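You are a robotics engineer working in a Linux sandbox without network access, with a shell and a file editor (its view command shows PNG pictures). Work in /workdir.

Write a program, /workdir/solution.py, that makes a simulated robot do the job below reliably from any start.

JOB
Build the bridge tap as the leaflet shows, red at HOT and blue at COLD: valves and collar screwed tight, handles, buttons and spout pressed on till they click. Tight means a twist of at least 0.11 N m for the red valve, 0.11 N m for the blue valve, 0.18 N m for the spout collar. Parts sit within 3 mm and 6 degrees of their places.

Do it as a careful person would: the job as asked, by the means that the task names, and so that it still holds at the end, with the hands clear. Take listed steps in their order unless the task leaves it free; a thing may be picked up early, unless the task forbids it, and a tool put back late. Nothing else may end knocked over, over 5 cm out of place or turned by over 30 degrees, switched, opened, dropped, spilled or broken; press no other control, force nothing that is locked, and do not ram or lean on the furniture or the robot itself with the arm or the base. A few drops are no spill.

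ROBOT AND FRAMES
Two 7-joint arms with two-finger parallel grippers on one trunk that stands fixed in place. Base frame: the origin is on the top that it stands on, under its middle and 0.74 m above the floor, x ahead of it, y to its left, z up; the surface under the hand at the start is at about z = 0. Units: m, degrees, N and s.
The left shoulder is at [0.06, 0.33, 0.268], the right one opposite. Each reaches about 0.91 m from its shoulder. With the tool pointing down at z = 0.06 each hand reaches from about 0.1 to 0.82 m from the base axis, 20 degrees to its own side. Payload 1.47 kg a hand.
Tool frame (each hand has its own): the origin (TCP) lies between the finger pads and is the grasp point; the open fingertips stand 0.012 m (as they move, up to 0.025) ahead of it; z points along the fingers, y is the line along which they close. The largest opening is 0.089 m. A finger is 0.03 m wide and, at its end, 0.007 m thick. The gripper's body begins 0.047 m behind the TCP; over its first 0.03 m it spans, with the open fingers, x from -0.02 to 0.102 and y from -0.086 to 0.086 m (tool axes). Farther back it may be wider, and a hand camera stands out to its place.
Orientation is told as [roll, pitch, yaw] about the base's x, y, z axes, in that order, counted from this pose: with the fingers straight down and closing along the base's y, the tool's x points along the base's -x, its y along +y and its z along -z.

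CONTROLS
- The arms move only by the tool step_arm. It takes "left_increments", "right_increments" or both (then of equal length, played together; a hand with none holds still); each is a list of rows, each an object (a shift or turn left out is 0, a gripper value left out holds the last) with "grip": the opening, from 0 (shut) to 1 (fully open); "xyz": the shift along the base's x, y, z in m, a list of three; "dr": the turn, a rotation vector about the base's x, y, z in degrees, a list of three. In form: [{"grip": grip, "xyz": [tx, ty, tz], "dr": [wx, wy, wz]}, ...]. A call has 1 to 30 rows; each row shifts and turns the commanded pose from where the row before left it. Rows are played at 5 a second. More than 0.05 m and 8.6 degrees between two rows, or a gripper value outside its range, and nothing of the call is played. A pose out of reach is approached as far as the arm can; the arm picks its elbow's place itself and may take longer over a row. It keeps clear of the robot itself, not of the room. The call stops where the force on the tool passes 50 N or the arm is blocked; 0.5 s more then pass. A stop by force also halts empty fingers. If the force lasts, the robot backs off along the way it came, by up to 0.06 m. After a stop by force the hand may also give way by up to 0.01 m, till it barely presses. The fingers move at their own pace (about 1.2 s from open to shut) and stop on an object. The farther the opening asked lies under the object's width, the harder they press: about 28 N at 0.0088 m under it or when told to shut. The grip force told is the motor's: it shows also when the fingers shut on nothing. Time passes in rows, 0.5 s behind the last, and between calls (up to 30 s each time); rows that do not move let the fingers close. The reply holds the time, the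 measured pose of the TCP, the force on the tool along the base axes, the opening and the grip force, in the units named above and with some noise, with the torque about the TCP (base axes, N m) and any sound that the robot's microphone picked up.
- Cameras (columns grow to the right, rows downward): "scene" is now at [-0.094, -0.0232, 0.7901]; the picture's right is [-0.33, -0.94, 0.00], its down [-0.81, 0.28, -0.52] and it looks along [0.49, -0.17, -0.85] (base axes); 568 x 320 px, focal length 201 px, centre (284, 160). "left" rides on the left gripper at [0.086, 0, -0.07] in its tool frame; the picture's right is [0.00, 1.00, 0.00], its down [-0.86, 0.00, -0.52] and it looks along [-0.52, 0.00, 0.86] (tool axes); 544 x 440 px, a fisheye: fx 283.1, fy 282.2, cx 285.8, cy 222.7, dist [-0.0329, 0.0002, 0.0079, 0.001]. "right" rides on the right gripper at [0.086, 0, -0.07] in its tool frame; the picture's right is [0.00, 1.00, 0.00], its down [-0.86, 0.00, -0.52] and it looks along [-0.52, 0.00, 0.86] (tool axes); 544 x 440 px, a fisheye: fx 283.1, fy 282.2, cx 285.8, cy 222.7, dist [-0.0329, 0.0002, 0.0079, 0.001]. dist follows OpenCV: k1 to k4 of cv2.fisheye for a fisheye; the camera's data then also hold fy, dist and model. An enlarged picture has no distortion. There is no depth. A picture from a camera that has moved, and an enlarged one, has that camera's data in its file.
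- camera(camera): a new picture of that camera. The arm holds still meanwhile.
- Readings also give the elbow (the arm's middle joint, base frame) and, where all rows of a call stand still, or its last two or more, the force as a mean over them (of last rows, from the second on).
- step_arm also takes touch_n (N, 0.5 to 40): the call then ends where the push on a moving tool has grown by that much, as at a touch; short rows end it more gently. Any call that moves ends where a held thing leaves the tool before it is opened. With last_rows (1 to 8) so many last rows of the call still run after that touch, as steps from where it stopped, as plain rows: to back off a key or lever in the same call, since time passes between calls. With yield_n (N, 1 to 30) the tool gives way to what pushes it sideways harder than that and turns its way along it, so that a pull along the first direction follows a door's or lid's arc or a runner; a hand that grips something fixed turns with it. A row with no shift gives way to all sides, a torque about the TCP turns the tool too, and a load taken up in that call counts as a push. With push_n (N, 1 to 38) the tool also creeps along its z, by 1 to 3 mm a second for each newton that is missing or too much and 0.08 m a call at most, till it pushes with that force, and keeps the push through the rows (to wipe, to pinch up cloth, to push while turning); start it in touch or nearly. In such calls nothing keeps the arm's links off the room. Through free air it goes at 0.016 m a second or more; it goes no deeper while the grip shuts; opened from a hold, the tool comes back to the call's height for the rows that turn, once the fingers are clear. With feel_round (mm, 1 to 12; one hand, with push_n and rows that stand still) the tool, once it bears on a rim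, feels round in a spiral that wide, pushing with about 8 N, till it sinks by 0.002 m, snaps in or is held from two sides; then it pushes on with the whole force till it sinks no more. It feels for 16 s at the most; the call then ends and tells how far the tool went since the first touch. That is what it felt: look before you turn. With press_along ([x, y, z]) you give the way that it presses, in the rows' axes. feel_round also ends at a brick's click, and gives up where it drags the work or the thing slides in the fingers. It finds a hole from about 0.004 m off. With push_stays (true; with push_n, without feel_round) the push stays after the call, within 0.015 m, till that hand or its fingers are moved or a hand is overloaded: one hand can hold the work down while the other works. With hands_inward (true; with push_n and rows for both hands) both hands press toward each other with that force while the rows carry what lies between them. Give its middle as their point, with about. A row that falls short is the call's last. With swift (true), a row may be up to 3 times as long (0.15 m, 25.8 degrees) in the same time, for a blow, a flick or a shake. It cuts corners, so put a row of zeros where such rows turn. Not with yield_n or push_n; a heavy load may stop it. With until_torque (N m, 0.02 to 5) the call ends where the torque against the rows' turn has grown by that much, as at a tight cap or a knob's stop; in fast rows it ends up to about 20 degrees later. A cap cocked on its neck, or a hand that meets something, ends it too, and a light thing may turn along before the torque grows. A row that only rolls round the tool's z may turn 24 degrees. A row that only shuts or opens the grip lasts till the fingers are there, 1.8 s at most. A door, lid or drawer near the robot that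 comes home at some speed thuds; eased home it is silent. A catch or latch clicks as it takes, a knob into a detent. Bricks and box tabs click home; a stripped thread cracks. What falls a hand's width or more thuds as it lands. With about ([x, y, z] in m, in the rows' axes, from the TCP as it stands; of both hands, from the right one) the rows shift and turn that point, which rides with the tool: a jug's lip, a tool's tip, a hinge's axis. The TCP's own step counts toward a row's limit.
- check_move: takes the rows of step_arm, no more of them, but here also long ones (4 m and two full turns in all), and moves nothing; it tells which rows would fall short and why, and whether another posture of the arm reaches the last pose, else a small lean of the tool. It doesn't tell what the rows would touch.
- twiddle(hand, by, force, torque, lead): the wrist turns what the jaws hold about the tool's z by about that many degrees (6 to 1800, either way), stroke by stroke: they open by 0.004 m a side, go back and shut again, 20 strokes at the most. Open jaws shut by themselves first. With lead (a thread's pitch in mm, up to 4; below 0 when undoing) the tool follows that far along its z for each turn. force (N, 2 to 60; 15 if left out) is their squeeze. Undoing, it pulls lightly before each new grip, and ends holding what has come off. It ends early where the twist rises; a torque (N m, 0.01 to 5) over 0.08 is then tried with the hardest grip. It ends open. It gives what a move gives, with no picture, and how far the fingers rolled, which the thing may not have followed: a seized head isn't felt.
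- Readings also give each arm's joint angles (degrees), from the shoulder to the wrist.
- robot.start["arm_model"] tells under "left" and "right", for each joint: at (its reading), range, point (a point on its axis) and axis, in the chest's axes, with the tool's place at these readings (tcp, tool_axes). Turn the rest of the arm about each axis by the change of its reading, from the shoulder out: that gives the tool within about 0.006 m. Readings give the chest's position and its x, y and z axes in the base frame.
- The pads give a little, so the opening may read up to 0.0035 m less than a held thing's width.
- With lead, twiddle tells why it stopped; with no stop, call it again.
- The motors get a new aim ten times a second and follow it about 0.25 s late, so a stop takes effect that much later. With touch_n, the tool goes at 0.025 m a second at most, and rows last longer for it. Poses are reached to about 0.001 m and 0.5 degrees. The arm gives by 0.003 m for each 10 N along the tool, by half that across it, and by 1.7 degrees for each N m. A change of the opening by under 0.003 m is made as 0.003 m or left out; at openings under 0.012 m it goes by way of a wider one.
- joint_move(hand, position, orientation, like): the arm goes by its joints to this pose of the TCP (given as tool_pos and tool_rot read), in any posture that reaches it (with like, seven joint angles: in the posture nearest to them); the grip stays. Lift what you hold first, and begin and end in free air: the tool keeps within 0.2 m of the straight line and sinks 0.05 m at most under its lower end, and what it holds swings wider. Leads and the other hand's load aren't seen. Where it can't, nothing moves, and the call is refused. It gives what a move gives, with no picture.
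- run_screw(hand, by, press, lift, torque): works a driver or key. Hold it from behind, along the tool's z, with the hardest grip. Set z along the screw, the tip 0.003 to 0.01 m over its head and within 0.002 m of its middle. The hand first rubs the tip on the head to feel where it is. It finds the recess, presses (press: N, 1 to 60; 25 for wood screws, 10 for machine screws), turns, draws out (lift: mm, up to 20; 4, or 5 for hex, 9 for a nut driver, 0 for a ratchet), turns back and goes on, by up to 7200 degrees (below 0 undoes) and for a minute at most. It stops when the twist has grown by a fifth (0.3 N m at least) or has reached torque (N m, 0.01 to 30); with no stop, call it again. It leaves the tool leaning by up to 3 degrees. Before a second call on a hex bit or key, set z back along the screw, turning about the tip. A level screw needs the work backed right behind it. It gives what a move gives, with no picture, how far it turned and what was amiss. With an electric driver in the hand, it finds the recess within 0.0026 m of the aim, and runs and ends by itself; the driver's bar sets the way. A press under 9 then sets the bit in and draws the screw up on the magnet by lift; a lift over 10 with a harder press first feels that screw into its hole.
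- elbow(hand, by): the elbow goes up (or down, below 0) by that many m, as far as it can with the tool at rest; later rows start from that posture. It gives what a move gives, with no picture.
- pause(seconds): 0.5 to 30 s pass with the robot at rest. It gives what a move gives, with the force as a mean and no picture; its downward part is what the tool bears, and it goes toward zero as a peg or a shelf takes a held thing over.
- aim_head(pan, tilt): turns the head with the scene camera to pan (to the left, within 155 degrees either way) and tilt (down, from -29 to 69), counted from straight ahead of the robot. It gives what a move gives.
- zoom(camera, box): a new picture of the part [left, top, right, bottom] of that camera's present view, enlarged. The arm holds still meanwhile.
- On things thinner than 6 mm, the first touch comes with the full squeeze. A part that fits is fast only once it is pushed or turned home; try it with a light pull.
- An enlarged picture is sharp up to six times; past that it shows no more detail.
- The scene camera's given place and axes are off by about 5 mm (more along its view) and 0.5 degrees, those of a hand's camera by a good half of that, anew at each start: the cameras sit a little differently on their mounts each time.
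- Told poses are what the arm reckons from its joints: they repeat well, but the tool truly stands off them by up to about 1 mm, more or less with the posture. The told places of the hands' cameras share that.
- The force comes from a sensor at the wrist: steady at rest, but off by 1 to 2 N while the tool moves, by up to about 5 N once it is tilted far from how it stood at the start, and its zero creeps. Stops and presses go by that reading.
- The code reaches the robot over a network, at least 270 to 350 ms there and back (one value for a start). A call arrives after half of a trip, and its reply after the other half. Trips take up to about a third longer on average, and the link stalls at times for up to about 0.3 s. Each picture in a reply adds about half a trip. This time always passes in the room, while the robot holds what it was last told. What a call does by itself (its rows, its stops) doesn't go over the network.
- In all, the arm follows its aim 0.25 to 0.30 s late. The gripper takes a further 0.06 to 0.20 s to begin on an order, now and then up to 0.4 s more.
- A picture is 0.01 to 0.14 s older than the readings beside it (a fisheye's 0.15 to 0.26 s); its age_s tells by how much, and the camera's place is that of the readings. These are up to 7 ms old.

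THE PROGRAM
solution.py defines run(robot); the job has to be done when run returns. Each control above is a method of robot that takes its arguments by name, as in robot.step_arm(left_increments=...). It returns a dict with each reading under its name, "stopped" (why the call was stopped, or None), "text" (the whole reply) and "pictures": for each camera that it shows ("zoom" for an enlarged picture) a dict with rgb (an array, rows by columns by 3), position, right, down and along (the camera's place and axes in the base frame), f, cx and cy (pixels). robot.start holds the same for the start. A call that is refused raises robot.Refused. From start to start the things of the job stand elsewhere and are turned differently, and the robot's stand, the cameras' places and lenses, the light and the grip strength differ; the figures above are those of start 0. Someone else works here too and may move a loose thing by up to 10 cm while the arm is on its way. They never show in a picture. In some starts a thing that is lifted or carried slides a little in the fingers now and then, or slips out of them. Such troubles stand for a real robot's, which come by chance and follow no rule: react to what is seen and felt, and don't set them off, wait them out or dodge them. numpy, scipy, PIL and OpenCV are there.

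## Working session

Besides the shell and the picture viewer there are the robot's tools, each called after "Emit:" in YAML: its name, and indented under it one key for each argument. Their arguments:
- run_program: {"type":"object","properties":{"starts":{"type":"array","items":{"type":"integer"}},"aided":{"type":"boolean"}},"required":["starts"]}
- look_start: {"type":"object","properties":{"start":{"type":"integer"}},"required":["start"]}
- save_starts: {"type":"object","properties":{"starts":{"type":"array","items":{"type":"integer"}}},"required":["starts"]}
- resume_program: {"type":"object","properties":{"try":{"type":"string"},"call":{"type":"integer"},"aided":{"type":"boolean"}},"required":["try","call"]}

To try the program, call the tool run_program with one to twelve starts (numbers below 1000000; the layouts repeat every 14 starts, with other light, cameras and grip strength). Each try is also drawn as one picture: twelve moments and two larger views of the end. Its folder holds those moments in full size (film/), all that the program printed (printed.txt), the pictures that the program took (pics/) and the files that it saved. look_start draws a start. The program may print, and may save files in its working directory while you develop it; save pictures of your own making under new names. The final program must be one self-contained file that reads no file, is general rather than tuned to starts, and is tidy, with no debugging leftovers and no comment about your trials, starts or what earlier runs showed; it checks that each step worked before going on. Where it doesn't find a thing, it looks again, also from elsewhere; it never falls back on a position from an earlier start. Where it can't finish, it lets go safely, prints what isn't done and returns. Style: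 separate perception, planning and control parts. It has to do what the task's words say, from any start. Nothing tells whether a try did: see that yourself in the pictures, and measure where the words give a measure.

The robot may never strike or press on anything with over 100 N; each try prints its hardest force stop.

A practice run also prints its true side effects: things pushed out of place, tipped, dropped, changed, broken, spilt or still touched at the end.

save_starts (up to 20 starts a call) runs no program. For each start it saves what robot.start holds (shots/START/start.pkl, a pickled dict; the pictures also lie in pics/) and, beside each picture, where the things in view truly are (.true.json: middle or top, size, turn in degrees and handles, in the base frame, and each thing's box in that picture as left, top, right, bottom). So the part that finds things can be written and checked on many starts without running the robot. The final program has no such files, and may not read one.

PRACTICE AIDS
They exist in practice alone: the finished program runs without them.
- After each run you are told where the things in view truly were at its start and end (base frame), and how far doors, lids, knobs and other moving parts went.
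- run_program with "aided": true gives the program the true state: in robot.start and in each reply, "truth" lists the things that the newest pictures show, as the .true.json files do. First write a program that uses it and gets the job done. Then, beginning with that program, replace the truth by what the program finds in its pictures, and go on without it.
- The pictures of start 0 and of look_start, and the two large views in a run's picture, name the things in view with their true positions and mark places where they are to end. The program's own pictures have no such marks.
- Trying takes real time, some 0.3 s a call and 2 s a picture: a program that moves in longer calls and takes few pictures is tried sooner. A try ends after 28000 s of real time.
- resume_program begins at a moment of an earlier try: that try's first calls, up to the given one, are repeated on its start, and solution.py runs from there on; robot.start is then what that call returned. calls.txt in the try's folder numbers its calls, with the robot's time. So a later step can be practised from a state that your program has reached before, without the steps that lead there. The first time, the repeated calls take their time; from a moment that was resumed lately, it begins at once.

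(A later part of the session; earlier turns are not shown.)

```bash
cd /workdir && cat src/d_zworld.py
```

```text
def share_seen(view, thing, others):
    """How much of the side that a thing turns to a view is in sight."""
    points, _, areas = shown(view, *thing.screen, 7)
    index = unhidden(view, apply(thing.place, points), [other.screen for other in others if other is not thing])
    return areas[index].sum() / max(areas.sum(), 1e-9)


def overlap(a, b):
    """Whether two things cannot both be where they are thought to be."""
    return any(one.kind.shape.holds(apply(inverse(one.place) @ two.place, two.kind.shape.skin[0][::7]), 0).mean() > 0.2
               for one, two in ((a, b), (b, a)) if one.kind is not two.kind.bed)


def in_fingers(view, thing, tool):
    """A part moved to where a view shows it between the fingers, and the share of its edges that agree.

    It has most likely kept its pose, but it may have slid and swung about the pads, and rolled a little.
    """
    shape, (x, y, z), guesses, fits = thing.kind.shape, tool[:3, :3].T, [], []
    pads = pose(apply(tool, (0, 0, fingertip(thing.kind.holds[0].width) - 0.01)))
    slides = np.array(list(itertools.product(range(-6, 7), range(-8, 9), range(-1, 2)))) * (0.0015, 0.0015, 0.06)
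    motions = nudged(pads, np.c_[slides[:, :2] @ (x, z), np.outer(slides[:, 2], y)]) @ inverse(pads)
    for swing, roll in itertools.product(range(-60, 61, 10), (0, -6, 6, -12, 12) if thing.kind is HANDLE else (0,)):
        T = nudged(pads, np.r_[0, 0, 0, np.radians(swing * y + roll * x)]) @ inverse(pads) @ thing.place
        trace, unlikely = Trace(view, shape, T, most=120), 0.003 * min(np.hypot(swing, roll), 25)
        if len(trace) >= 20:
            support = trace.support(motions @ T, 0.0006).mean(1) - np.linalg.norm(slides * (6, 6, 0.1), axis=1)
            guesses.append((support.max() - unlikely, motions[support.argmax()] @ T))
    for _, T in sorted(guesses, key=lambda guess: -guess[0])[:4]:
        turns = [y * 3, x * (2 if thing.kind is HANDLE else 0.7), z * 0.7] + [T[:3, 2] * 10] * (thing.kind.period == 60)
        for reaches in ((0.002, 0.0012), (0.0012, 0.0008, 0.0005)):
            trace = Trace(view, shape, T)
            place = freed(T, (x * 0.002, y * 0.0005, z * 0.002), turns, apply(inverse(T), pads[:3, 3]))
            T, share = fit([trace], *place, reaches)
        step = difference(T @ pose(shape.middle), thing.place @ pose(shape.middle))
        unlikely = 0.003 * min(np.degrees(np.linalg.norm(step[3:])), 25) + 4 * min(np.linalg.norm(step[:3]), 0.012)
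        fits.append((trace.support(T, 0.0004).mean() - unlikely if len(trace) else 0.0, share, T))
    _, share, T = max(fits, key=lambda found: found[0], default=(0.0, 0.0, thing.place))
    return Thing(thing.kind, T), share


class World:
    """What is known of the table and of the things on it.

    loose holds the blocks and the parts that lie about, mounted the parts on the tap by their seats,
    unsure a part that may be on its seat, and fallen the kinds that may not be standing as they were set out.
    """

    def __init__(self, table):
        self.table, self.tap, self.leaflet, self.hot = table, None, None, 0
        self.loose, self.mounted, self.unsure, self.fallen = [], {}, [], set()

    @property
    def built(self):
        return [self.tap, *self.mounted.values()] if self.tap else []

    @property
    def fixed(self):
        return self.built + ([self.leaflet] if self.leaflet else [])

    @property
    def things(self):
        return self.fixed + self.loose

    def blocks(self, without=None):
        likely = self.unsure + [thing for thing in self.loose if thing.trust > 0.3 or thing.kind is SPOUT]
        return self.table.blocks() + blocks_of(thing for thing in self.fixed + likely if thing is not without)

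    def needed(self, kind):
        """How many things of a kind are not on the tap yet."""
        return kind.count - sum(seat.kind is kind for seat in self.mounted)

    def known(self, kind):
        """The loose things of a kind, the most trusted first."""
        return sorted((thing for thing in self.loose if thing.kind is kind), key=lambda thing: -thing.trust)

    def missing(self):
        return [kind for kind in BLOCKS + PARTS if len(self.known(kind)) < self.needed(kind)]

    def upset(self, thing):
        """Whether a thing may be resting in a way that one view cannot tell from another."""
        return thing.kind in self.fallen and bool(thing.kind.falls)

    def forget(self, thing):
        self.loose = [other for other in self.loose if other is not thing]

    def seat_pose(self, seat, height):
        """The pose of a part on its seat, turned as on the leaflet, with its foot at a height."""
        return self.tap.place @ pose((0, seat.side * self.hot * PILLAR_SPACING, height), spin(UP, 180))

    def learn_ground(self, view):
        """Tells a view the tone of the table; false if it shows too little of it."""
        cells = self.table.cells(np.clip(view.eye[2] / 30, 0.005, 0.02))
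        cells = cells[view.sees(view.project(cells))]
        cells = cells[::1 + len(cells) // 1000]
        cells = cells[unhidden(view, cells, [thing.screen for thing in self.things])]
        if len(cells) >= 15:
            view.ground = view.commonest_tone(view.project(cells))
        return view.ground is not None

    def find_fixtures(self, views):
        """Looks for the tap and the leaflet in several views at once."""
        evidences, found = [Evidence(view, self.table) for view in views], []

        def merit(thing):
            ratings = [rate(evidence, thing) for evidence in evidences]
            return sum(rating.merit for rating in ratings if rating.seen > 0.3 and rating.edges > 0.35)

        for kind, slacks in ((TAP, (0.012,)), (LEAFLET, (0.04, 0.012))):
            guesses = sightings(evidences, kind, kind.rests, self.table, [])[:4]
            things = [refined(views, sharpened(evidences, guess), found, slacks) for _, guess in guesses]
            best = max(things, key=merit, default=None)
            if best is None or merit(best) <= 0:
                return
            found.append(best)
            for evidence in evidences:
                evidence.add(best)
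        self.tap, self.leaflet = found
        self.read_labels(views)

    def read_labels(self, views):
        self.tap.place, self.hot = labelled(views, self.tap)

    def update(self, view):
        """Takes in what a view shows of the loose things; gives those that it bears out."""
        if not self.learn_ground(view):
            return []
        evidence, kept, guesses = Evidence(view, self.table, self.fixed), [], []
        for thing in self.loose:
            seen = share_seen(view, thing, self.things)
            if seen > 0.75:
                guesses.append(thing)
            elif seen < 0.3 or not 0 < rate(evidence, thing).colour < 0.3:
                kept.append(thing)
        for thing in kept:
            if thing.trust > 1 or thing.kind in BLOCKS:
                evidence.add(thing)
        won = []
        for kinds in (BLOCKS, PARTS):
            found = [(np.inf, thing) for thing in guesses if thing.kind in kinds]
            for kind in (kind for kind in kinds if self.needed(kind)):
                rests = kind.rests + (kind.falls if kind in self.fallen else ())
                found += sightings([evidence], kind, rests, self.table, evidence.things)
            won += winners(evidence, found)
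        for kind in (kind for kind in PARTS if kind in self.fallen and kind.falls):
            if sum(thing.kind is kind for thing in evidence.things) < kind.count:
                won += strays(evidence, kind, self.table)
        won = [new for new in won if not any(old.trust > new.trust and overlap(old, new) for old in kept)]
        faint = [old for old in guesses if old.trust > 0.6 and rate(evidence, old).news > 0.25]
        kept += [Thing(old.kind, old.place, old.trust - 0.6) for old in faint]
        self.loose = won + [old for old in kept if not any(overlap(old, new) for new in won)]
        return won

    def reconsider(self, views, thing):
        """Puts in the place of a thing that may have fallen what close views make of it; gives that, or None.

        It takes views from several sides to tell how the thing rests: a single one only tells where.
        """
        self.loose = [other for other in self.loose if other.kind is not thing.kind or not overlap(other, thing)]
        evidences, new = [Evidence(view, self.table, self.things) for view in views if self.learn_ground(view)], None
        if len(views) > 1 and evidences:
            new = examined(evidences, thing)
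        elif evidences:
            new = snapped(evidences[0], thing)
            new = Thing(new.kind, new.place, thing.trust) if rate(evidences[0], new).fair else None
        self.loose += [new] if new else []
        return new

    def align(self, view, seat, screens=()):
        """Moves the tap, and what is on it, to where a close view of a seat shows it.

        Gives by how much higher it seems in this view, and the share of its edges that agree.
        """
        frame, screens = self.seat_pose(seat, seat.mouth), [thing.screen for thing in self.things] + list(screens)
        traces = [Trace(view, *thing.screen, screens, frame, 400 if thing is self.tap else 150) for thing in self.built]
        traces = [trace for trace in traces if len(trace)]
        count, fits = sum(map(len, traces)), []
        if count < 25:
            return 0.0, 0.0
        for height in (-2, 0, 2):
            steps = np.array(list(itertools.product(range(-5, 6), range(-5, 6), [height], [0], [0], [0]))) * MM
            T = best_supported(traces, nudged(frame, steps), 0.0006, 10 * np.linalg.norm(steps, axis=1) * count)
            for reaches in ((0.002, 0.0012, 0.0008), (0.0008, 0.0005), (0.0005, 0.0004)):
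                T, share = fit(traces, *freed(T, np.diag((0.004, 0.004, 0.0015)), np.diag((0.2, 0.2, 0.07))), reaches)
            sharp = sum(trace.support(T, 0.0002).sum() for trace in traces) / count
            fits.append((sharp - 10 * np.linalg.norm((T - frame)[:3, 3]), share, T))
        _, share, T = max(fits, key=lambda found: found[0])
        if share <= 0.4:
            return 0.0, share
        pivot, step = pose(frame[:3, 3]), difference(T, frame)
        motion = nudged(pivot, step * (1, 1, 0, 0, 0, 1)) @ inverse(pivot)
        for thing in self.built:
            thing.place = motion @ thing.place
        return step[2], share

    def on_seat(self, view, seat, rise):
        """The part as a close view shows it on its seat, upright or askew; None if it is not seen there."""
        leans = [np.radians(lean) * level(way) for lean in (9, 18, 27) for way in range(0, 360, 30)]
        thing, support = self.best_on_seat(view, seat, rise, [np.zeros(3)])
        bare = self.bareness(view, seat, rise)
        if max(support, bare) < 0.5:
            askew, better = self.best_on_seat(view, seat, rise, leans)
            if better > max(support + 0.1, 0.42):
                thing, support = askew, better
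        return thing if support > np.clip(bare, 0.3, 0.55) else None

    def bareness(self, view, seat, rise):
        """How well a view bears out the edges of the tap that a part on its seat would hide."""
        screens = [(thing.kind.shape, raised(thing.place, rise)) for thing in self.built]
        place, support = self.seat_pose(seat, seat.rest + rise), []
        for screen in screens:
            trace = Trace(view, *screen, screens, place, most=2000)
            trace.keep(seat.kind.shape.hides(trace.points, apply(inverse(place), view.eye)))
            support += list(trace.support(place, 0.0006)) if len(trace) else []
        return np.mean(support) if len(support) >= 10 else 0.0

    def best_on_seat(self, view, seat, rise, leans):
        shape, period, screens = seat.kind.shape, seat.kind.period, [thing.screen for thing in self.built]
        mouth, best = self.seat_pose(seat, seat.mouth + rise), (0.0, self.seat_pose(seat, seat.rest))
        turns = range(0, period, 15) if period < 360 else range(-45, 46, 15)
        slides = np.arange(-3, 4) * MM
        twists = np.radians(np.arange(-6, 7, 6 if period < 360 else 2) if period else [0])
        depths = np.arange(seat.mouth - seat.home, -0.004, -0.006)
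        for lean, turn, depth in itertools.product(leans, turns or [0], depths):
            T = nudged(mouth, np.r_[0, 0, 0, lean]) @ pose(-UP * depth, spin(UP, turn))
            trace = Trace(view, shape, T, screens, most=150)
            if len(trace) >= 10:
                poses = nudged(T, np.array([np.outer(step, T[:3, 2]).ravel() for step in itertools.product(slides, twists)]))
                support = trace.support(poses, 0.0006).mean(1)
                best = max(best, (support.max(), poses[support.argmax()]), key=lambda found: found[0])
        T, slack = best[1], 1 if len(leans) == 1 else 4
        for _ in range(2):
            trace = Trace(view, shape, T, screens)
            place = freed(T, np.diag((0.0003 * slack, 0.0003 * slack, 0.002)),
                          [(slack, 0, 0), (0, slack, 0)] + [UP * 3] * (period > 0))
            T = fit([trace], *place, (0.0015, 0.001, 0.0006))[0]
        return Thing(seat.kind, raised(T, -rise)), float(trace.support(T, 0.0006).mean()) if len(trace) else 0.0
```

```bash
cd /workdir && cat src/h_control.py src/i_crew.py
```

```text
# ======================================================================
# CONTROL
# ======================================================================

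FULL_GAP = 0.0888
SIDEWAYS_GIVE = np.array([0.0002, 0.0002, 0.0])


def camera_pose(picture):
    return pose(picture["position"], axes_from(picture["along"], picture["right"]))


class Link:
    """The line to the robot; it keeps the newest readings and counts the clicks that are heard."""

    def __init__(self, robot):
        self.robot, self.readings, self.clicks = robot, dict(robot.start), 0
        self.hands = [Hand(self, side) for side in HANDS]

    def call(self, name, **arguments):
        try:
            reply = getattr(self.robot, name)(**arguments)
        except self.robot.Refused as refusal:
            raise Refusal(f"{name} was refused: {refusal}") from None
        self.readings.update(reply)
        self.clicks += any(sound in str(reply.get("heard")) for sound in ("snap", "click"))
        return reply


class Hand:
    """One arm with its gripper and its camera.

    target is the pose that the tool was last told, and load the thing that it holds, placed in the tool frame.
    """

    def __init__(self, link, side):
        self.link, self.side, self.load = link, side, None
        start = link.robot.start
        self.arm = Arm(start["arm_model"][side], pose(start["chest position"], np.transpose(start["chest axes"])))
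        self.lens = start["pictures"][side]
        self.told_mount = inverse(self.tool) @ camera_pose(self.lens)
        self.mount, self.target = self.told_mount, self.tool

    def reading(self, name):
        return np.array(self.link.readings[f"{self.side}_{name}"], float)

    @property
    def tool(self):
        turn = Rotation.from_euler("xyz", self.reading("tool_rot"), degrees=True)
        return pose(self.reading("tool_pos"), turn.as_matrix() @ TOOL_DOWN)

    @property
    def joints(self):
        return self.reading("joint angles")

    @property
    def gap(self):
        return float(self.reading("finger_gap"))

    @property
    def force(self):
        return self.reading("contact_force")

    @property
    def other(self):
        return next(hand for hand in self.link.hands if hand is not self)

    @property
    def spheres(self):
        return self.arm.spheres(self.joints, self.gap)

    @property
    def held(self):
        """The thing in the fingers, placed in the base frame."""
        return Thing(self.load.kind, self.tool @ self.load.place)

    @property
    def empty(self):
        return self.gap < 0.008

    def checked(self, reply, may_stop=False):
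        """Whether a move was stopped; it is trouble if it may not be, or if the load is lost."""
        if self.load and (self.empty or "left the tool" in (reply["stopped"] or "")):
            raise Trouble(f"the {self.load.kind.name} slipped out of the fingers")
        if reply["stopped"] and not may_stop:
            raise Trouble(f"the {self.side} arm was stopped: {reply['stopped']}")
        return bool(reply["stopped"])

    def play(self, rows, **options):
        """Plays rows; true if one of the options ended them."""
        return self.checked(self.link.call("step_arm", **{f"{self.side}_increments": rows}, **options), bool(options))

    def move(self, step, count=1, rest=0, **options):
        """Moves the tool by a step, as nudged takes it, in so many rows and then rests for some more."""
        row = {"xyz": (step[:3] / count).tolist(), "dr": np.degrees(step[3:] / count).tolist()}
        way = nudged(self.target, np.outer(np.linspace(0, 1, 400), step))
        self.target = way[-1]
        stopped = self.play([row] * count + [{}] * rest, **options)
        if stopped:
            self.target = way[np.linalg.norm((way - self.tool) * (0.1, 0.1, 0.1, 1), axis=(1, 2)).argmin()]
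        return stopped

    def glide(self, goal, stride=0.02, **options):
        """Moves the tool straight to a pose."""
        lag = difference(self.target, self.tool)
        if np.linalg.norm(lag[:3]) > 0.005 or np.linalg.norm(lag[3:]) > np.radians(4):
            self.target = self.tool
        step = difference(goal, self.target)
        count = max(np.linalg.norm(step[:3]) / stride, np.degrees(np.linalg.norm(step[3:])) / 8)
        return self.move(step, int(np.clip(np.ceil(count), 1, 28)), **options)

    def creep(self, goal):
        """Moves the tool gently to a pose, where nothing should be in its way."""
        if self.glide(goal, 0.005, touch_n=7):
            raise Trouble(f"the {self.side} hand met something")
        if np.linalg.norm((self.tool - goal)[:3, 3]) > 0.003:
            raise Trouble(f"the {self.side} hand fell short")

    def shift(self, shift):
        self.move(np.r_[shift, 0, 0, 0], rest=2)

    def relieve(self):
        """Takes the strain off the tool, by telling it to be where it is."""
        if np.linalg.norm((self.tool - self.target)[:3, 3]) > 0.0012:
            self.shift((self.tool - self.target)[:3, 3])

    def lower(self, depth):
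        """Lowers the tool gently and gives way sideways where its load rubs; true if it got that far."""
        zero, floor, heights, touched = self.force, self.tool[2, 3] - depth, [], False
        while self.tool[2, 3] > floor + 0.0012 and (len(heights) < 9 or heights[-9] - heights[-1] > 0.0015):
            force = self.force - zero
            if touched or np.linalg.norm(force) > 2:
                self.shift(force * SIDEWAYS_GIVE - UP * np.clip((8 - force[2]) * 0.0004, -0.001, 0.0022))
                touched = False
            else:
                touched = self.glide(raised(self.target, floor - OVERSHOOT - self.target[2, 3]), 0.003, touch_n=3)
            heights.append(self.tool[2, 3])
        return self.tool[2, 3] < floor + 0.002

    def grip(self, gap, rest=0):
        self.play([{"grip": float(np.clip(gap / FULL_GAP, 0, 1))}] + [{}] * rest)

    def let_go(self, gap):
        """Eases the grip, so that the load settles, then opens and withdraws; gives the thing as it was let go."""
        self.relieve()
        thing, self.load = self.held, None
        for opening in (self.gap, self.gap + 0.003, gap):
            self.grip(opening, rest=1)
        self.creep(backed(self.target, 0.025))
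        self.glide(backed(self.target, thing.kind.standoff - 0.025))
        return thing

    def swing(self, posture):
        """Goes by the joints to a posture; false if the arm took quite another one."""
        goal = self.arm.tool([posture])[0]
        with warnings.catch_warnings():
            warnings.simplefilter("ignore")
            turn = Rotation.from_matrix(goal[:3, :3] @ TOOL_DOWN).as_euler("xyz", degrees=True)
        reply = self.link.call("joint_move", hand=self.side, position=goal[:3, 3].tolist(),
                               orientation=turn.tolist(), like=[float(q) for q in posture])
        self.target = goal
        self.checked(reply)
        return np.linalg.norm(self.spheres - self.arm.spheres(posture, self.gap), axis=1).max() < 0.07

    def follow(self, route, hop):
        """Follows a route in hops so short that the joints go straight; false if the arm strayed from it."""
        postures = [posture for a, b in zip(route, route[1:])
                    for posture in np.linspace(a, b, 2 + int(np.abs(b - a) @ JOINT_SWEEP / hop))[1:]]
        followed = all(self.swing(posture) for posture in postures)
        self.play([{}])
        return followed

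    def press(self, zero):
        """Presses down harder and harder till something clicks or gives way; true if it met anything."""
        clicks, start, hardest = self.link.clicks, self.tool[:3, 3], 0.0
        for _ in range(22):
            force, went = self.force - zero, self.tool[:3, 3] - start
            hardest, drift = max(hardest, force[2]), went * (1, 1, 0)
            if self.link.clicks > clicks or np.linalg.norm(force) > 44 or went[2] < -0.007 or drift @ drift > 0.005 ** 2:
                break
            self.shift(0.7 * force * SIDEWAYS_GIVE - 0.5 * drift - UP * (0.003 if force[2] < 10 else 0.0015))
        self.relieve()
        return self.link.clicks > clicks or hardest > 8

    def turn(self, degrees, pitch, pace, **options):
        """Turns the tool clockwise about the vertical, following a thread; gives how far it went."""
        count, before = int(np.ceil(abs(degrees) / pace)), heading(self.tool[:3, 0])
        self.move(np.array([0, 0, -pitch * degrees / 360, 0, 0, -np.radians(degrees)]), count, 2 * (count == 1), **options)
        return degrees / 2 + wrap(before - heading(self.tool[:3, 0]) - degrees / 2)

    def pixel_of(self, point):
        """Where a point is in the fisheye picture."""
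        x, y, z = apply(inverse(self.tool @ self.mount), point)
        off = np.arctan2(np.hypot(x, y), z)
        bent = off * (1 + sum(k * off ** (2 * n + 2) for n, k in enumerate(self.lens["dist"])))
        return np.array([self.lens["cx"], self.lens["cy"]]) + self.lens["f"] * bent * unit([x, y])

    def picture(self, centre, half):
        """An enlarged picture of a square of the fisheye picture."""
        centre = np.clip(centre, half, np.array(self.lens["rgb"].shape[1::-1]) - half)
        box = [int(v) for v in np.r_[centre - half, centre + half]]
        return self.link.call("zoom", camera=self.side, box=box)["pictures"]["zoom"]

    def zoom(self, centre, half):
        picture = self.picture(centre, half)
        tool, own = camera_pose(picture) @ inverse(self.told_mount), self.spheres
        own = own[np.linalg.norm(own[:, :3] - apply(tool, (0, 0, 0.01)), axis=1) > 0.04 + 0.3 * self.gap]
        return View(picture, tool @ self.mount, np.vstack([own, self.other.spheres]),
                    [(fingers_shape(self.gap), tool)])

    def framing(self, point, radius):
        """The middle and half size of the square that shows what is within a radius of a point."""
        distance = np.linalg.norm(point - (self.tool @ self.mount)[:3, 3])
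        return self.pixel_of(point), np.clip(self.lens["f"] * np.arctan(radius / distance), 40, 170)

    def look(self, point, radius):
        return self.zoom(*self.framing(point, radius))

    def look_about(self):
        """A view of most of what the camera can see."""
        centre, half = np.array([self.lens["cx"], self.lens["cy"]]), 0.35 * self.lens["f"]
        return stitched([self.zoom(centre + 0.97 * half * np.array(corner), half)
                         for corner in itertools.product((-1, 1), (-1, 1))])

    def calibrate(self):
        """Finds where the camera truly sits, from the look of the fingers; true if they were made out."""
        shots = []
        for gap in (FULL_GAP, 0.04, 0.016):
            self.grip(gap)
            self.play([{}])
            shots.append((self.picture(*self.framing(apply(self.tool, (0, 0, 0.005)), 0.03 + gap / 2)), self.gap))
        mount, share = true_mount(self.told_mount, shots)
        if share > 0.7:
            self.mount = mount
        return share > 0.7


class Crew:
    """Moves the two arms through the world, one at a time while the other waits, and looks at things."""

    def __init__(self, robot):
        self.link, self.rng = Link(robot), np.random.default_rng(0)
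        self.hands, scene = self.link.hands, robot.start["pictures"]["scene"]
        view = View(scene, camera_pose(scene), np.vstack([hand.spheres for hand in self.hands]))
        table = find_table(view, np.array([hand.arm.shoulder for hand in self.hands]))
        self.world, self.calibrated, self.hints = World(table), set(), []
        self.cells = table.cells(0.035)
        self.interest = np.exp(-(np.linalg.norm(self.cells - table.place[:3, 3] / 2, axis=1) / 0.7) ** 2)
        self.berths = {hand: plan_berth(self.space(hand, FULL_GAP, hand.other.spheres), hand.joints, table,
                                        self.cells, self.interest ** 4) for hand in self.hands}

    def space(self, hand, gap, other=None, load=None, without=None):
        """The free space of a hand; unless its spheres are given, the other arm is taken to be at its berth."""
        other = hand.other.arm.spheres(self.berths[hand.other], hand.other.gap) if other is None else other
        return Space(hand.arm, other, self.world.blocks(without), gap, load, -1.0 if self.world.leaflet else 0.27)

    def travel(self, hand, posture):
        load = cover_of(*hand.load.screen) if hand.load else None
        for hop in (0.9, 0.5, 0.3, 0.2):
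            route = self.space(hand, hand.gap, hand.other.spheres, load).route(hand.joints, posture, self.rng)
            if route is None:
                break
            with contextlib.suppress(Refusal):
                if hand.follow(route, hop):
                    return
        raise NoWay(f"the {hand.side} arm found no way")

    def parked(self, hand):
        return np.linalg.norm(hand.spheres - hand.arm.spheres(self.berths[hand], hand.gap), axis=1).max() < 0.07

    def park(self, hand):
        if not self.parked(hand):
            self.travel(hand, self.berths[hand])

    def send(self, hand, posture, gap=None):
        """Gets the other arm out of the way, sets the fingers and takes an arm to a posture."""
        self.park(hand.other)
        if gap is not None and gap < hand.gap:
            hand.grip(gap)
        self.travel(hand, posture)
        if gap is not None and gap > hand.gap + 0.002:
            hand.grip(gap)

    def visit(self, chains, gap, without=None):
        """Takes the hand that does it best to the start of one of these chains of tool poses; gives both."""
        plans = [(hand, *self.space(hand, gap, without=without).postures(chains, hand.joints)) for hand in self.hands]
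        hand, postures, costs = min(plans, key=lambda plan: plan[2].min())
        if not np.isfinite(costs).any():
            raise NoWay("neither hand can get to the work")
        self.send(hand, postures[costs.argmin()], gap)
        return hand, chains[costs.argmin()]

    def go_looking(self, hands, eyes, cells, interest):
        """Takes one of the hands to where it sees most of interest; gives it and the cells in sight, or Nones."""
        screens, options = Obstacles(blocks_of(self.world.fixed) + MAST.blocks), []
        for hand in hands:
            space = self.space(hand, LOOKING_GAP)
            gain, posture, seen = best_lookout(space, hand.joints, screens, eyes, cells, interest)
            options.append((gain * (0.9 if self.parked(hand) else 1), hand, posture, seen))
        for gain, hand, posture, seen in sorted(options, key=lambda option: -option[0]):
            with contextlib.suppress(NoWay):
                if gain > 0:
                    self.send(hand, posture, LOOKING_GAP)
                    if hand not in self.calibrated and hand.calibrate():
                        self.calibrated.add(hand)
                    return hand, seen
        return None, None

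    def look_wide(self, hands, height):
        """A view of the part of the table that has been seen least, or None."""
        eyes = self.world.table.cells(0.14) + UP * height
        hand, seen = self.go_looking(hands, eyes, self.cells, self.interest)
        self.interest = self.interest * (self.rng.uniform(0.1, 1, len(self.cells)) if hand is None else 1 - 0.9 * seen)
        self.interest /= self.interest.max()
        return hand and hand.look_about()

    def look_near(self, hands, point, radius, offsets):
        """A view of what is within a radius of a point on the table, from one of these offsets; or None."""
        foot = point * (1, 1, 0)
        cells = np.array([foot] + [foot + share * radius * level(way) for share in (0.15, 0.33, 0.65)
                                   for way in range(0, 360, 60)])
        hand, seen = self.go_looking(hands, point + offsets, cells, np.repeat((4.0, 1.5, 0.7, 0.3), (1, 6, 6, 6)))
        return hand.look(point, radius) if hand and seen[0] else None

    def inspect(self, point):
        """The loose things that are seen around a point from near by."""
        ring = np.array([level(way) for way in self.rng.uniform(0, 60) + np.arange(0, 360, 60)])
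        for height, reach in ((0.29, 0.06), (0.4, 0.15)):
            view = self.look_near(self.hands, point, 0.14, reach * ring + UP * height)
            if view:
                return self.world.update(view)
        return []

    def look_round(self, point, radius):
        """Views of what is within a radius of a point on the table, from up to three sides."""
        views = []
        for side in self.rng.uniform(0, 120) + np.array([0, 120, 240]):
            offsets = np.array([(height + radius) * (UP + 0.55 * level(side + off))
                                for height in (0.15, 0.24) for off in (0, -35, 35)])
            views.append(self.look_near(self.hands, point, radius, offsets))
        return [view for view in views if view]

    def read_labels(self):
        """Looks at the four corners of the tap's base, where its labels may be."""
        world, turn = self.world, self.rng.uniform(0, 60)
        corners = apply(world.tap.place, [LABEL * (x, y, 1) for x in (-1, 1) for y in (-1, 1)])
        eyes = np.array([corners.mean(0) + UP * 0.42 + 0.05 * level(turn + 60 * k) for k in range(6)])
        hand, _ = self.go_looking(self.hands, eyes, corners, np.ones(4))
        view = hand and hand.look(corners.mean(0), 0.2)
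        if view and world.learn_ground(view):
            world.read_labels([view])

    def survey(self):
        """Finds the tap, the leaflet and as many of the other things as can be found."""
        world, views = self.world, []
        for count in range(8):
            view = self.look_wide([self.hands[count]] if count < 2 else self.hands, 0.5)
            if view and world.learn_ground(view):
                views = views[-2:] + [view]
            if world.tap is None and count >= 1:
                world.find_fixtures(views)
            while world.tap and views:
                world.update(views.pop(0))
            if world.tap and not world.hot:
                self.read_labels()
            if world.hot and (count >= 3 or not world.missing()):
                break
        if not world.hot:
            raise Trouble("the tap with its labels was not found")
        if not world.known(SPOUT):
            with contextlib.suppress(Trouble):
                self.locate(SPOUT, looks=3)

    def wonder_about(self, point):
        """Makes the next search go to the surroundings of a point first."""
        self.hints = [point * (1, 1, 0)]
        self.interest = 0.05 + np.exp(-(np.linalg.norm(self.cells - point * (1, 1, 0), axis=1) / 0.2) ** 2)

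    def verify(self, thing):
        """A thing as it is seen from near by, and from several sides if it may have fallen; or None."""
        found = [new for new in self.inspect(thing.middle) if new.kind is thing.kind]
        best = max(found, key=lambda new: new.trust - 4 * apart(new.middle, thing.middle), default=None)
        if not self.world.upset(thing):
            return best
        best = best or thing
        return self.world.reconsider(self.look_round(best.middle, thing.kind.shape.radius + 0.035), best)

    def locate(self, kind, choice=0, looks=14):
        """A loose thing of a kind, freshly seen from near by."""
        world, checked = self.world, []
        for count in range(looks):
            known = world.known(kind)
            hints = self.hints + [thing.middle for thing in world.loose if thing.kind is kind.bed or thing.trust < 1]
            hints = [hint for hint in hints if all(apart(hint, point) > 0.05 for point in checked)]
            if known:
                thing = known[choice % len(known) if known[-1].trust > 1 else 0]
                found = self.verify(thing)
                if found:
                    self.hints = []
                    return found
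                self.wonder_about(thing.middle)
                thing.trust -= 1
                if thing.trust < -0.5:
                    world.forget(thing)
            elif hints and count % 3 != 1:
                checked.append(hints[0])
                self.inspect(hints[0])
            else:
                view = self.look_wide(self.hands, 0.5 if count < 5 else 0.36)
                if count >= 4:
                    world.fallen.add(kind)
                if view is not None:
                    world.update(view)
        raise Trouble(f"the {kind.name} was not found")
```

```bash
cd /workdir && cat src/j_job.py
```

```text
# ======================================================================
# THE JOB
# ======================================================================

ATTEMPTS = 9
PLAY, LEAST_PLAY = 0.012, 0.007
CLEAR = 0.035
# Where a part is aimed, one try after another: mm off its seat along the line of sight and across it.
AIMS = ((0, 0), (0, 0), (-1.4, 0), (1.4, 0), (0, 1.2), (0, -1.2))


def matched(kind, T, model):
    """The pose model, turned about its axis as near to T as the look of a thing of this kind allows."""
    off = heading((model[:3, :3].T @ T[:3, :3])[:, 0])
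    return model @ turned(UP, off - wrap(off, kind.period) if kind.period > 60 else off)


class Porter:
    """Picks parts up, carries them and puts them down on the table."""

    def __init__(self, crew):
        self.crew, self.world, self.hands = crew, crew.world, crew.hands
        self.feet = np.array([np.zeros(3)] + [hand.arm.shoulder * (1, 1, 0) for hand in self.hands])

    def obstacles(self, girth, without=None):
        """What stands on the table, with the robot's feet as posts of some radius."""
        things = [thing for thing in self.world.things if thing is not without]
        return Obstacles(blocks_of(things) + [(pose(foot), (0, 0, 0.3), girth) for foot in self.feet])

    def spots(self, avoid):
        return free_spots(self.world.table, self.obstacles(0.13), self.world.tap.place[:3, 3], self.feet, avoid)

    def transfers(self, thing, holds, goal_sets, rise, fine):
        """The ways in which the hands can take a thing to the first set of goals that is within their reach."""
        for goals in goal_sets:
            found = []
            for hand, hold in itertools.product(self.hands, holds):
                gap = hold.width + (LEAST_PLAY if fine else PLAY)
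                spaces = self.crew.space(hand, gap), self.crew.space(hand, gap, None, finger_cover(hold.least), thing)
                found.append((hand, plan_transfer(*spaces, hand.joints, thing, hold, goals, rise, fine)))
            if any(transfer.hold for _, transfer in found):
                return found
        return []

    def found_again(self, hand, thing):
        """A thing as the hand above it sees it, or None."""
        view = hand.look(thing.middle, max(0.07, thing.kind.shape.radius))
        if self.world.upset(thing):
            seen = self.world.reconsider([view], thing)
        else:
            found = [seen for seen in self.world.update(view) if seen.kind is thing.kind]
            seen = min(found, key=lambda seen: apart(seen.middle, thing.middle), default=None)
        if seen is None or apart(seen.middle, thing.middle) > (0.05 if seen.trust > 1 else 0.012):
            self.crew.wonder_about(thing.middle)
            return None
        return seen

    def as_planned(self, hand, seen, thing, transfer):
        """Whether a thing that is seen anew can still be taken as was planned."""
        if np.linalg.norm(seen.middle - thing.middle) > 0.012 or angle(seen.place[:3, 2], thing.place[:3, 2]) > 15:
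            return False
        seen.place = matched(seen.kind, thing.place, seen.place)
        return self.crew.space(hand, transfer.gap).hand_clearance((seen.place @ transfer.grasp)[None])[0] > -0.0012

    def pick(self, hand, thing, transfer):
        """Takes a thing up."""
        tool, hold = thing.place @ transfer.grasp, transfer.hold
        hand.glide(backed(tool, thing.kind.standoff))
        hand.creep(tool)
        hand.grip(0)
        if not hold.fits(hand.gap):
            hand.grip(transfer.gap)
            self.world.fallen.add(thing.kind)
            raise Trouble(f"the {thing.kind.name} did not come between the fingers as it should")
        self.world.forget(thing)
        place = inverse(hand.tool) @ thing.place
        line = apply(place, hold.line)
        place[1, 3] -= np.average(line[:, 1], weights=np.exp(-np.linalg.norm(line[:, ::2], axis=1) / 0.02))
        hand.load = Thing(thing.kind, place)
        way = thing.place[:3, 2] if thing.place[2, 2] > 0.8 else UP
        hand.glide(shifted(hand.target, way * HOVER), 0.012)
        self.look_at_load(hand)

    def look_at_load(self, hand, view=None):
        """Finds how a part sits in the fingers now; true if it was made out."""
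        held = hand.held
        view = view or hand.look(apply(held.place, UP * 0.02) if held.kind is SPOUT else held.middle, 0.045)
        tool = view.screens[0][1]
        thing, share = in_fingers(view, Thing(held.kind, tool @ hand.load.place), tool)
        if share > 0.5:
            hand.load = Thing(held.kind, inverse(tool) @ thing.place)
        return share > 0.5

    def carry(self, hand, goals, rise, gap, graces=(0, 0.002, 0.004)):
        """Takes a held part to above one of the goals, or to above one that is higher by a grace; gives it."""
        space = self.crew.space(hand, gap, load=finger_cover(hand.gap))
        for grace in graces:
            lifted = pose(UP * grace) @ goals
            goal, posture, _ = plan_placing(space, hand.joints, hand.load.kind, inverse(hand.load.place), lifted, rise)
            if goal is not None:
                self.crew.send(hand, posture)
                return goal
        raise NoWay(f"the {hand.load.kind.name} cannot be set down as it is held")

    def put_down(self, hand, goals, gap, graces=(0, 0.002, 0.004)):
        goal = self.carry(hand, goals, HOVER, gap, graces)
        known = self.look_at_load(hand)
        tool = goal @ inverse(hand.load.place)
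        hand.glide(raised(tool, 0.02), 0.02 if known else 0.005, touch_n=3)
        hand.glide(raised(tool, -0.006 - apply(goal, hand.load.kind.shape.cloud)[:, 2].min()), 0.003, touch_n=2.5)
        thing = hand.let_go(gap)
        self.world.loose.append(Thing(thing.kind, thing.place, 1.0))
        if thing.place[2, 2] < 0.95 or not known:
            self.world.fallen.add(thing.kind)

    def drag(self, thing):
        """Draws a thing that cannot be gripped clear of its neighbours, with the shut fingertips on its top."""
        top, shifts = plan_drag(thing, self.obstacles(0.07, thing), self.world.table)
        for shift in shifts:
            tools = [touching(top + off * shift + UP * 0.001, axes)
                     for off in (0, 0.12) for axes in leant(np.eye(4), [0], range(0, 360, 30))]
            with contextlib.suppress(NoWay):
                hand, chain = self.crew.visit([[raised(T, HOVER), T, shifted(T, shift)] for T in tools], 0, thing)
                seen = self.found_again(hand, thing)
                if seen and apart(seen.middle, thing.middle) < 0.012:
                    tool = shifted(chain[1], seen.middle - thing.middle)
                    hand.glide(raised(tool, 0.012))
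                    hand.glide(raised(tool, -0.006), 0.002, touch_n=4)
                    hand.glide(shifted(hand.target, shift), 0.003, push_n=5)
                    hand.glide(raised(hand.target, HOVER), 0.01)
                    seen.place = shifted(seen.place, shift)
                    self.world.fallen.add(thing.kind)
                return
        raise NoWay(f"the {thing.kind.name} cannot be reached")

    def recover(self):
        """Gets the hands free and clear of things, and sets down what they still hold."""
        for hand in self.hands:
            for _ in range(3):
                with contextlib.suppress(Trouble):
                    self.free(hand)
                    break

    def free(self, hand):
        load, hand.load = hand.load, None
        hand.play([{}] * 5)
        if load and hand.empty:
            self.world.fallen.add(load.kind)
            self.crew.wonder_about(hand.tool[:3, 3])
        elif load:
            hand.load = load
        elif hand.reading("grasp_force") > 5 and not hand.empty:
            hand.grip(hand.gap + LEAST_PLAY)
        for _ in range(1 if hand.load else 3):
            if self.crew.space(hand, 0).hand_clearance(hand.tool[None])[0] < 0.015:
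                hand.glide(raised(hand.tool, HOVER) if hand.load else backed(hand.tool, 0.04), 0.005, touch_n=15)
        if hand.load:
            self.unload(hand)

    def unload(self, hand):
        """Puts a held part down: in a pose that it can keep, or else as it hangs when the tool points down."""
        self.look_at_load(hand)
        kind, spots, gap = hand.load.kind, self.spots(np.zeros(3)), hand.gap + PLAY
        for goals in put_downs(kind, spots):
            with contextlib.suppress(NoWay):
                return self.put_down(hand, goals, gap)
        hanging = poses_at(kind.shape, spots, [TOOL_DOWN @ hand.load.place[:3, :3]])
        self.put_down(hand, hanging, gap, (0, 0.004, 0.01, 0.02))


class Step:
    """One step of the leaflet: a part is fetched, set on its seat and made fast.

    screwed is how far the part was turned, and setbacks what has come of each way to fetch it,
    so that another is tried.
    """

    def __init__(self, porter, seat):
        self.porter, self.crew, self.world = porter, porter.crew, porter.world
        self.seat, self.kind, self.clicks = seat, seat.kind, porter.crew.link.clicks
        self.tight, self.screwed, self.vain_presses, self.setbacks = False, 0.0, 0, collections.Counter()

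    @property
    def mounted(self):
        return self.world.mounted.get(self.seat)

    @property
    def fast(self):
        return self.tight or self.seat.clicks and self.crew.link.clicks > self.clicks

    def do(self):
        """Does the step, and tries again where something goes wrong."""
        for attempt in range(ATTEMPTS):
            try:
                if attempt:
                    self.review()
                if not self.mounted:
                    self.bring(attempt)
                if self.seat.pitch and not self.fast:
                    self.screw()
                if self.seat.clicks and not self.fast:
                    self.press()
                if self.kind is SPOUT:
                    self.straighten()
                return
            except Trouble as trouble:
                last = trouble
                self.porter.recover()
        raise last

    # ---- Fetching ----

    def bring(self, attempt):
        """Fetches the part and sets it on its seat; if it cannot go there at once, it is first moved elsewhere."""
        porter, seen = self.porter, None
        for _ in range(8):
            thing, seen = seen or self.crew.locate(self.kind, attempt), None
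            self.world.unsure = []
            hand, transfer, direct = self.choose(thing)
            if hand is None:
                porter.drag(thing)
                continue
            self.setbacks[hand, direct] += 0.7
            self.crew.send(hand, transfer.posture, transfer.gap)
            seen = porter.found_again(hand, thing)
            if seen and porter.as_planned(hand, seen, thing, transfer):
                porter.pick(hand, seen, transfer)
                if direct:
                    return self.insert(hand, transfer)
                porter.put_down(hand, transfer.goals, transfer.gap)
                self.setbacks.update({(either, False): 2 for either in porter.hands})
                seen = None
        raise Trouble(f"the {self.kind.name} could not be picked up")

    def choose(self, thing):
        """The hand and the transfer for a thing, and whether it goes to its seat or to a free spot; or Nones."""
        porter, seat, kind, best, least = self.porter, self.seat, self.kind, (None, None, None), np.inf
        for fine, direct in itertools.product((False, True), (True, False)):
            extra = {hand: 1.5 * fine + 2.2 * (not direct) + self.setbacks[hand, direct] for hand in porter.hands}
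            if least < min(extra.values()) + 1.3:
                continue
            if direct:
                goals = alike(kind, self.world.seat_pose(seat, seat.carried - OVERSHOOT))
                found = porter.transfers(thing, kind.holds[:1], [goals], seat.mouth + CLEAR - seat.carried, fine)
            else:
                goal_sets = put_downs(kind, porter.spots(thing.middle), 0.007 if fine and kind.falls else 0.0005)
                found = porter.transfers(thing, kind.holds, goal_sets, HOVER, fine)
            for hand, transfer in found:
                cost = transfer.cost + extra[hand] + 10 * bool(transfer.hold and transfer.goals[0, 2, 2] < -0.9)
                if cost < least:
                    best, least = (hand, transfer, direct), cost
        return best

    # ---- Setting in ----

    def aim(self, hand, offset):
        """Lines the held part up just above its seat, or an offset from there; gives how much higher the seat seems."""
        seat, world = self.seat, self.world
        for _ in range(4):
            mouth = world.seat_pose(seat, seat.mouth)[:3, 3]
            view = hand.look((hand.held.place[:3, 3] + mouth) / 2 + UP * 0.006, 0.055)
            if not self.porter.look_at_load(hand, view) and not self.porter.look_at_load(hand):
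                raise Trouble(f"the {self.kind.name} was not made out in the fingers")
            rise, share = world.align(view, seat, [hand.held.screen])
            if share <= 0.4:
                raise Trouble("the tap was not made out")
            goal = matched(self.kind, hand.held.place, world.seat_pose(seat, seat.mouth + rise + 0.012))
            goal = shifted(goal, spin(UP, heading(mouth - view.eye)) @ np.r_[offset, 0] * MM)
            step = difference(goal, hand.held.place)
            hand.glide(goal @ inverse(hand.load.place), 0.01)
            if np.linalg.norm(step[:3]) < 0.003 and np.linalg.norm(step[3:]) < np.radians(3):
                break
        return rise

    def insert(self, hand, transfer):
        """Sets the held part on its seat, and presses it home if it clicks and is held firmly enough."""
        seat, pressing = self.seat, self.seat.clicks and transfer.hold.firm
        self.porter.carry(hand, transfer.goals, seat.mouth + CLEAR - seat.carried, transfer.gap)
        hand.creep(raised(hand.target, -0.012))
        for offset in AIMS:
            rise = self.aim(hand, offset)
            zero, height = hand.force, hand.target[2, 3]
            if hand.lower(hand.held.place[2, 3] - rise - seat.carried) and (not pressing or hand.press(zero)):
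                break
            hand.relieve()
            hand.glide(raised(hand.target, height - hand.target[2, 3]), 0.005)
        else:
            raise Trouble(f"the {seat.name} did not go in")
        if seat.carried > seat.rest + 0.002:
            hand.glide(raised(hand.target, seat.rest - seat.carried), 0.002, touch_n=2.5)
        self.world.unsure = [hand.held]
        hand.let_go(transfer.gap)
        self.check(hand)

    # ---- Checking ----

    def see(self, hand):
        """The part on the seat as a hand sees it from where it is, or None.

        If it sits right, it counts as mounted from then on.
        """
        world, seat, kind = self.world, self.seat, self.kind
        height = seat.home if self.fast else max(seat.home, seat.rest - self.screwed / 360 * seat.pitch)
        meant = Thing(kind, world.seat_pose(seat, height))
        world.mounted.pop(seat, None)
        view = hand.look(meant.middle, 0.11) if kind is SPOUT else hand.look(apply(meant.place, UP * 0.015), 0.06)
        rise, _ = world.align(view, seat, [meant.screen])
        thing = world.on_seat(view, seat, rise) or (meant if self.fast else None)
        world.unsure, leeway = [thing or meant], 0.009 if kind is SPOUT else 0.003
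        if thing and seat.home - leeway < thing.place[2, 3] < height + leeway and angle(thing.place[:3, 2], UP) < 6:
            self.accept(pose(world.seat_pose(seat, height)[:3, 3], axes_from(UP, thing.place[:3, 0])))
        return thing

    def accept(self, place):
        self.world.mounted[self.seat], self.world.unsure = Thing(self.kind, place), []

    def check(self, hand):
        """Makes sure that the part sits right."""
        thing = self.see(hand)
        if not self.mounted:
            raise Trouble(f"the {self.seat.name} " + ("does not sit right" if thing else "is not on its seat"))

    def hover(self, place, point, gap):
        """Takes a hand to above a point of a thing, upright if it can; gives it and the pose that touches the point."""
        first = self.crew.rng.uniform(0, 60)
        for leans in ([0], [-25, 25], [-45, 45]):
            turns = np.arange(0, 360, 90) if any(leans) else first + np.arange(0, 360, 60)
            tools = [touching(apply(place, point), axes) for axes in leant(place, leans, turns)]
            with contextlib.suppress(NoWay):
                hand, chain = self.crew.visit([[raised(T, HOVER), raised(T, 0.003)] for T in tools], gap)
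                return hand, raised(chain[0], -HOVER)
        raise NoWay(f"neither hand can get above the {self.seat.name}")

    def review(self):
        """After trouble: looks at the seat anew, and lifts a part that is askew there and sets it in again."""
        place = self.world.seat_pose(self.seat, self.seat.mouth)
        thing = self.see(self.hover(place, UP * (self.kind.height + 0.005), 0.05)[0])
        if thing is None:
            self.screwed = 0.0
            self.world.fallen.add(self.kind)
        elif not self.mounted and (self.fast or self.screwed > 180):
            self.accept(thing.place)
        elif not self.mounted or self.vain_presses >= 2:
            self.reset(thing)

    def reset(self, thing):
        """Lifts a part that is askew on its seat and sets it in again, or else puts it down on the table."""
        thing.trust, self.vain_presses, self.world.unsure = 1.0, 0, []
        self.world.mounted.pop(self.seat, None)
        self.world.loose.append(thing)
        try:
            hand, transfer, direct = self.choose(thing)
            if hand is None:
                raise NoWay(f"the {self.seat.name} is askew and cannot be gripped")
            self.crew.send(hand, transfer.posture, transfer.gap)
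            self.porter.pick(hand, thing, transfer)
        except Trouble:
            self.world.forget(thing)
            self.world.unsure = [thing]
            raise
        if direct:
            self.insert(hand, transfer)
        else:
            self.porter.put_down(hand, transfer.goals, transfer.gap)

    # ---- Making fast ----

    def grips(self):
        """The tool poses from which the part on its seat can be turned."""
        height, step = (0.0225, 60) if self.kind.period else (0.01, 20)
        return np.array([from_above(self.mounted.place @ turned(UP, turn), height, self.kind.holds[0].least)
                         for turn in range(0, 360, step)])

    def screw(self):
        """Screws the part tight, stroke by stroke."""
        crew, gap = self.crew, self.kind.holds[0].width + 0.009
        plans = [(hand, *plan_strokes(crew.space(hand, gap), hand.joints, self.grips(), self.kind.standoff)) for hand in crew.hands]
        hand, _, posture, stroke = min(plans, key=lambda plan: plan[1])
        if posture is None:
            raise NoWay(f"the {self.seat.name} cannot be reached for turning")
        crew.send(hand, posture, gap)
        self.check(hand)
        grip = max(self.grips(), key=lambda T: T[:3, 0] @ hand.tool[:3, 0])
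        if not self.kind.period:
            grip = pose(grip[:3, 3], axes_from(-UP, hand.tool[:3, 0]))
        hand.glide(raised(grip, 0.035))
        hand.creep(grip)
        while not self.tight:
            went = self.stroke(hand, stroke)
            hand.grip(gap)
            if not self.tight:
                hand.turn(-went, 0, 24)
        hand.glide(raised(hand.target, self.kind.standoff), 0.01)
        self.check(hand)

    def stroke(self, hand, stroke):
        """Grips the part and turns it through a stroke or till it is tight: briskly at first, by feel near the end."""
        seat, zero, went, before = self.seat, hand.reading("moment")[2], 0.0, self.screwed
        thread = (seat.rest - seat.home) / seat.pitch * 360
        if before > thread + 400:
            self.screwed = 0.0
            raise Trouble(f"the {seat.name} does not get tight")
        hand.grip(0)
        if not self.kind.holds[0].fits(hand.gap):
            raise Trouble(f"the {seat.name} was not gripped as it should be")
        twist, easy = 0.0, 4
        while went < stroke - 2.5 and not self.tight:
            free = min(stroke, thread - 60 - before) - went
            if free > 15 and easy >= 4:
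                went, easy = went + hand.turn(free, seat.pitch, 20, until_torque=0.1), 0
            else:
                step = 5 if twist < 0.05 else 3 if twist < seat.tight else 1.2
                went += hand.turn(min(stroke - went, step), seat.pitch, 20)
                twist = hand.reading("moment")[2] - zero
                easy = easy + 1 if twist < 0.05 else 0
            self.screwed, self.tight = before + went, twist > 2.4 * seat.tight
        return went

    def press(self):
        """Presses the part home with the shut fingertips."""
        summit = np.array([SUMMIT[0] if self.kind is SPOUT else 0, 0, self.kind.height])
        hand, tool = self.hover(self.mounted.place, summit, 0)
        self.check(hand)
        tool, zero = touching(apply(self.mounted.place, summit), tool[:3, :3]), hand.force
        hand.glide(raised(tool, 0.015))
        hand.glide(raised(tool, -0.008), 0.003, touch_n=4)
        hand.press(zero)
        hand.glide(raised(tool, HOVER))
        self.check(hand)
        if not self.fast:
            self.vain_presses += 1
            raise Trouble(f"the {self.seat.name} did not click")

    @property
    def swivel(self):
        """By how much the part on its seat has to be turned to point as on the leaflet."""
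        return wrap(heading(self.world.seat_pose(self.seat, 0)[:3, 0]) - heading(self.mounted.place[:3, 0]))

    def straighten(self):
        """Swivels the spout by its bow till it points as on the leaflet."""
        while abs(self.swivel) > 2.5:
            place, last, gap = self.mounted.place, abs(self.swivel) <= 20, BY_PIPE.width + 0.02
            motion = place @ turned(UP, np.clip(self.swivel, -20, 20)) @ inverse(place)
            tools = [pose(apply(place, SUMMIT), axes) @ pose(UP * (0.008 - fingertip(BY_PIPE.width)))
                     for axes in leant(place, (0, -25, 25, -45, 45), (0, 180))]
            hand, chain = self.crew.visit([[backed(T, HOVER), T, backed(motion @ T, HOVER)] for T in tools], gap)
            hand.creep(chain[1])
            hand.grip(0)
            hand.glide(motion @ chain[1], 0.003, touch_n=15)
            hand.grip(gap)
            hand.glide(chain[2], 0.01)
            before = abs(self.swivel)
            self.check(hand)
            if last and abs(self.swivel) < 4.5:
                return
            if abs(self.swivel) > before - 2:
                raise Trouble(f"the {self.seat.name} does not point as it should")


def run(robot):
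    todo, crew = list(SEATS), None
    try:
        crew = Crew(robot)
        crew.survey()
        while todo:
            Step(Porter(crew), todo[0]).do()
            todo.pop(0)
        print("The tap is built.")
    except Trouble as trouble:
        print(f"Stopped because {trouble}. Not done: {', '.join(seat.name for seat in todo)}.")
    for hand in crew.hands if crew else ():
        with contextlib.suppress(Trouble):
            crew.park(hand)
```

```bash
cd /workdir && cat t41.py; cat lg.sh seg.sh ctx.sh mv.sh; ls runs
```

```text
from rp import *
import time
np.set_printoptions(precision=0,suppress=True)
n=0;t0=time.time()
for name in sys.argv[1:]:
    r=Run(name); old={}
    for l in open(r.dir+'/out.txt'):
        m=re.match(r' *[\d.]+ +held (\d+) \[(.*)\]\[(.*)\] ([\d.]+)',l)
        if m: old.setdefault(int(m[1]),(np.array((m[2]+' '+m[3]).split(),float),float(m[4])))
    for e in r.events:
        if e['kind']!='held': continue
        v=r.view(e['view']); tool=v.screens[0][1]; th=thing(e['thing']); new,sh=S.in_fingers(v,th,tool); n+=1
        d=S.difference(S.inverse(tool)@new.place,S.inverse(tool)@th.place)*np.repeat((1000,57.3),3); o,osh=old[e['view']]
        if np.abs(d-o)[:3].max()>0.8 or np.abs(d-o)[3:].max()>2.5 or sh<0.55: print(name[-2:],e['view'],th.kind.name[-6:],np.round(o).astype(int).tolist(),osh,'->',np.round(d).astype(int).tolist(),'%.2f'%sh,flush=True)
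print(n,time.time()-t0)
#!/bin/bash
# lg.sh run_start [pattern to keep] : compact log
grep -E "${2:-=====|TROUBLE|STUCK|lower|plan|NOT |NO CLICK|tight|STRAYED|NOWAY|REFUSED|stopped|END|Error}" /workdir/runs/$1/out.txt | sed "s/  */ /g;s/'//g;s/, /,/g" | cut -c1-${W:-170}
#!/bin/bash
# seg.sh run t0 t1 [drop regex]
awk -v a=$2 -v b=$3 '$1+0>=a && $1+0<=b' runs/$1/out.txt | grep -v -E "REFUSED|heard thud|${4:-zzzz}" | sed -E "s/  */ /g;s/'//g;s/, /,/g;s/ \| missing *$//;s/; the commanded.*//;s/-0\.0/0/g;s/\b0\.0\b/0/g;s/\[do,/[/;s/ [0-9.]+s( |$)/ /" | cut -c1-${W:-130}
#!/bin/bash
# ctx.sh run regex before after : log lines around matches
grep -E -B${3:-6} -A${4:-2} "$2" runs/$1/out.txt | grep -v -E "REFUSED|heard thud" | sed "s/  */ /g;s/'//g;s/, /,/g;s/ | missing *$//;s/; the commanded.*//" | cut -c1-${W:-130}
#!/bin/bash
# mv.sh run_start from to : compact moves
awk -v a=$2 -v b=$3 '$1>=a && $1<=b' /workdir/runs/$1/moves.txt | sed -E "s/'//g; s/, dr: \[-?0.0, -?0.0, -?0.0\]//; s/\[ *-?[0-9]+\. +-?[0-9]+\..*\] +(stopped|$|snap|thud)/\1/; s/, /,/g; s/\b0\.([0-9])/.\1/g; s/  */ /g; s/stopped in row/ROW/; s/ hand\)//; s/the force on the tool//" | cut -c1-${W:-230}
002_start1
003_start1
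004_start1
005_start1
006_start1
007_start4
008_start1
009_start1
010_start1
011_start15
011_start29
011_start43
012_start29
013_start29
014_start29
015_start29
016_start29
017_start29
018_start29
019_start29
020_start29
021_start14
021_start16
021_start17
021_start18
021_start19
021_start20
021_start21
021_start22
021_start23
021_start24
021_start25
021_start29
023_start1
023_start4
024_start1
024_start2
024_start4
024_start5
025_start14
026_start0
026_start1
026_start10
026_start11
026_start2
026_start3
026_start4
026_start5
026_start6
026_start7
026_start8
026_start9
027_start3
028_start3
029_start1
029_start10
029_start12
029_start2
029_start3
029_start5
029_start8
029_start9
030_start30
030_start31
030_start32
030_start33
030_start34
030_start35
030_start36
030_start37
030_start38
030_start39
030_start40
030_start41
```

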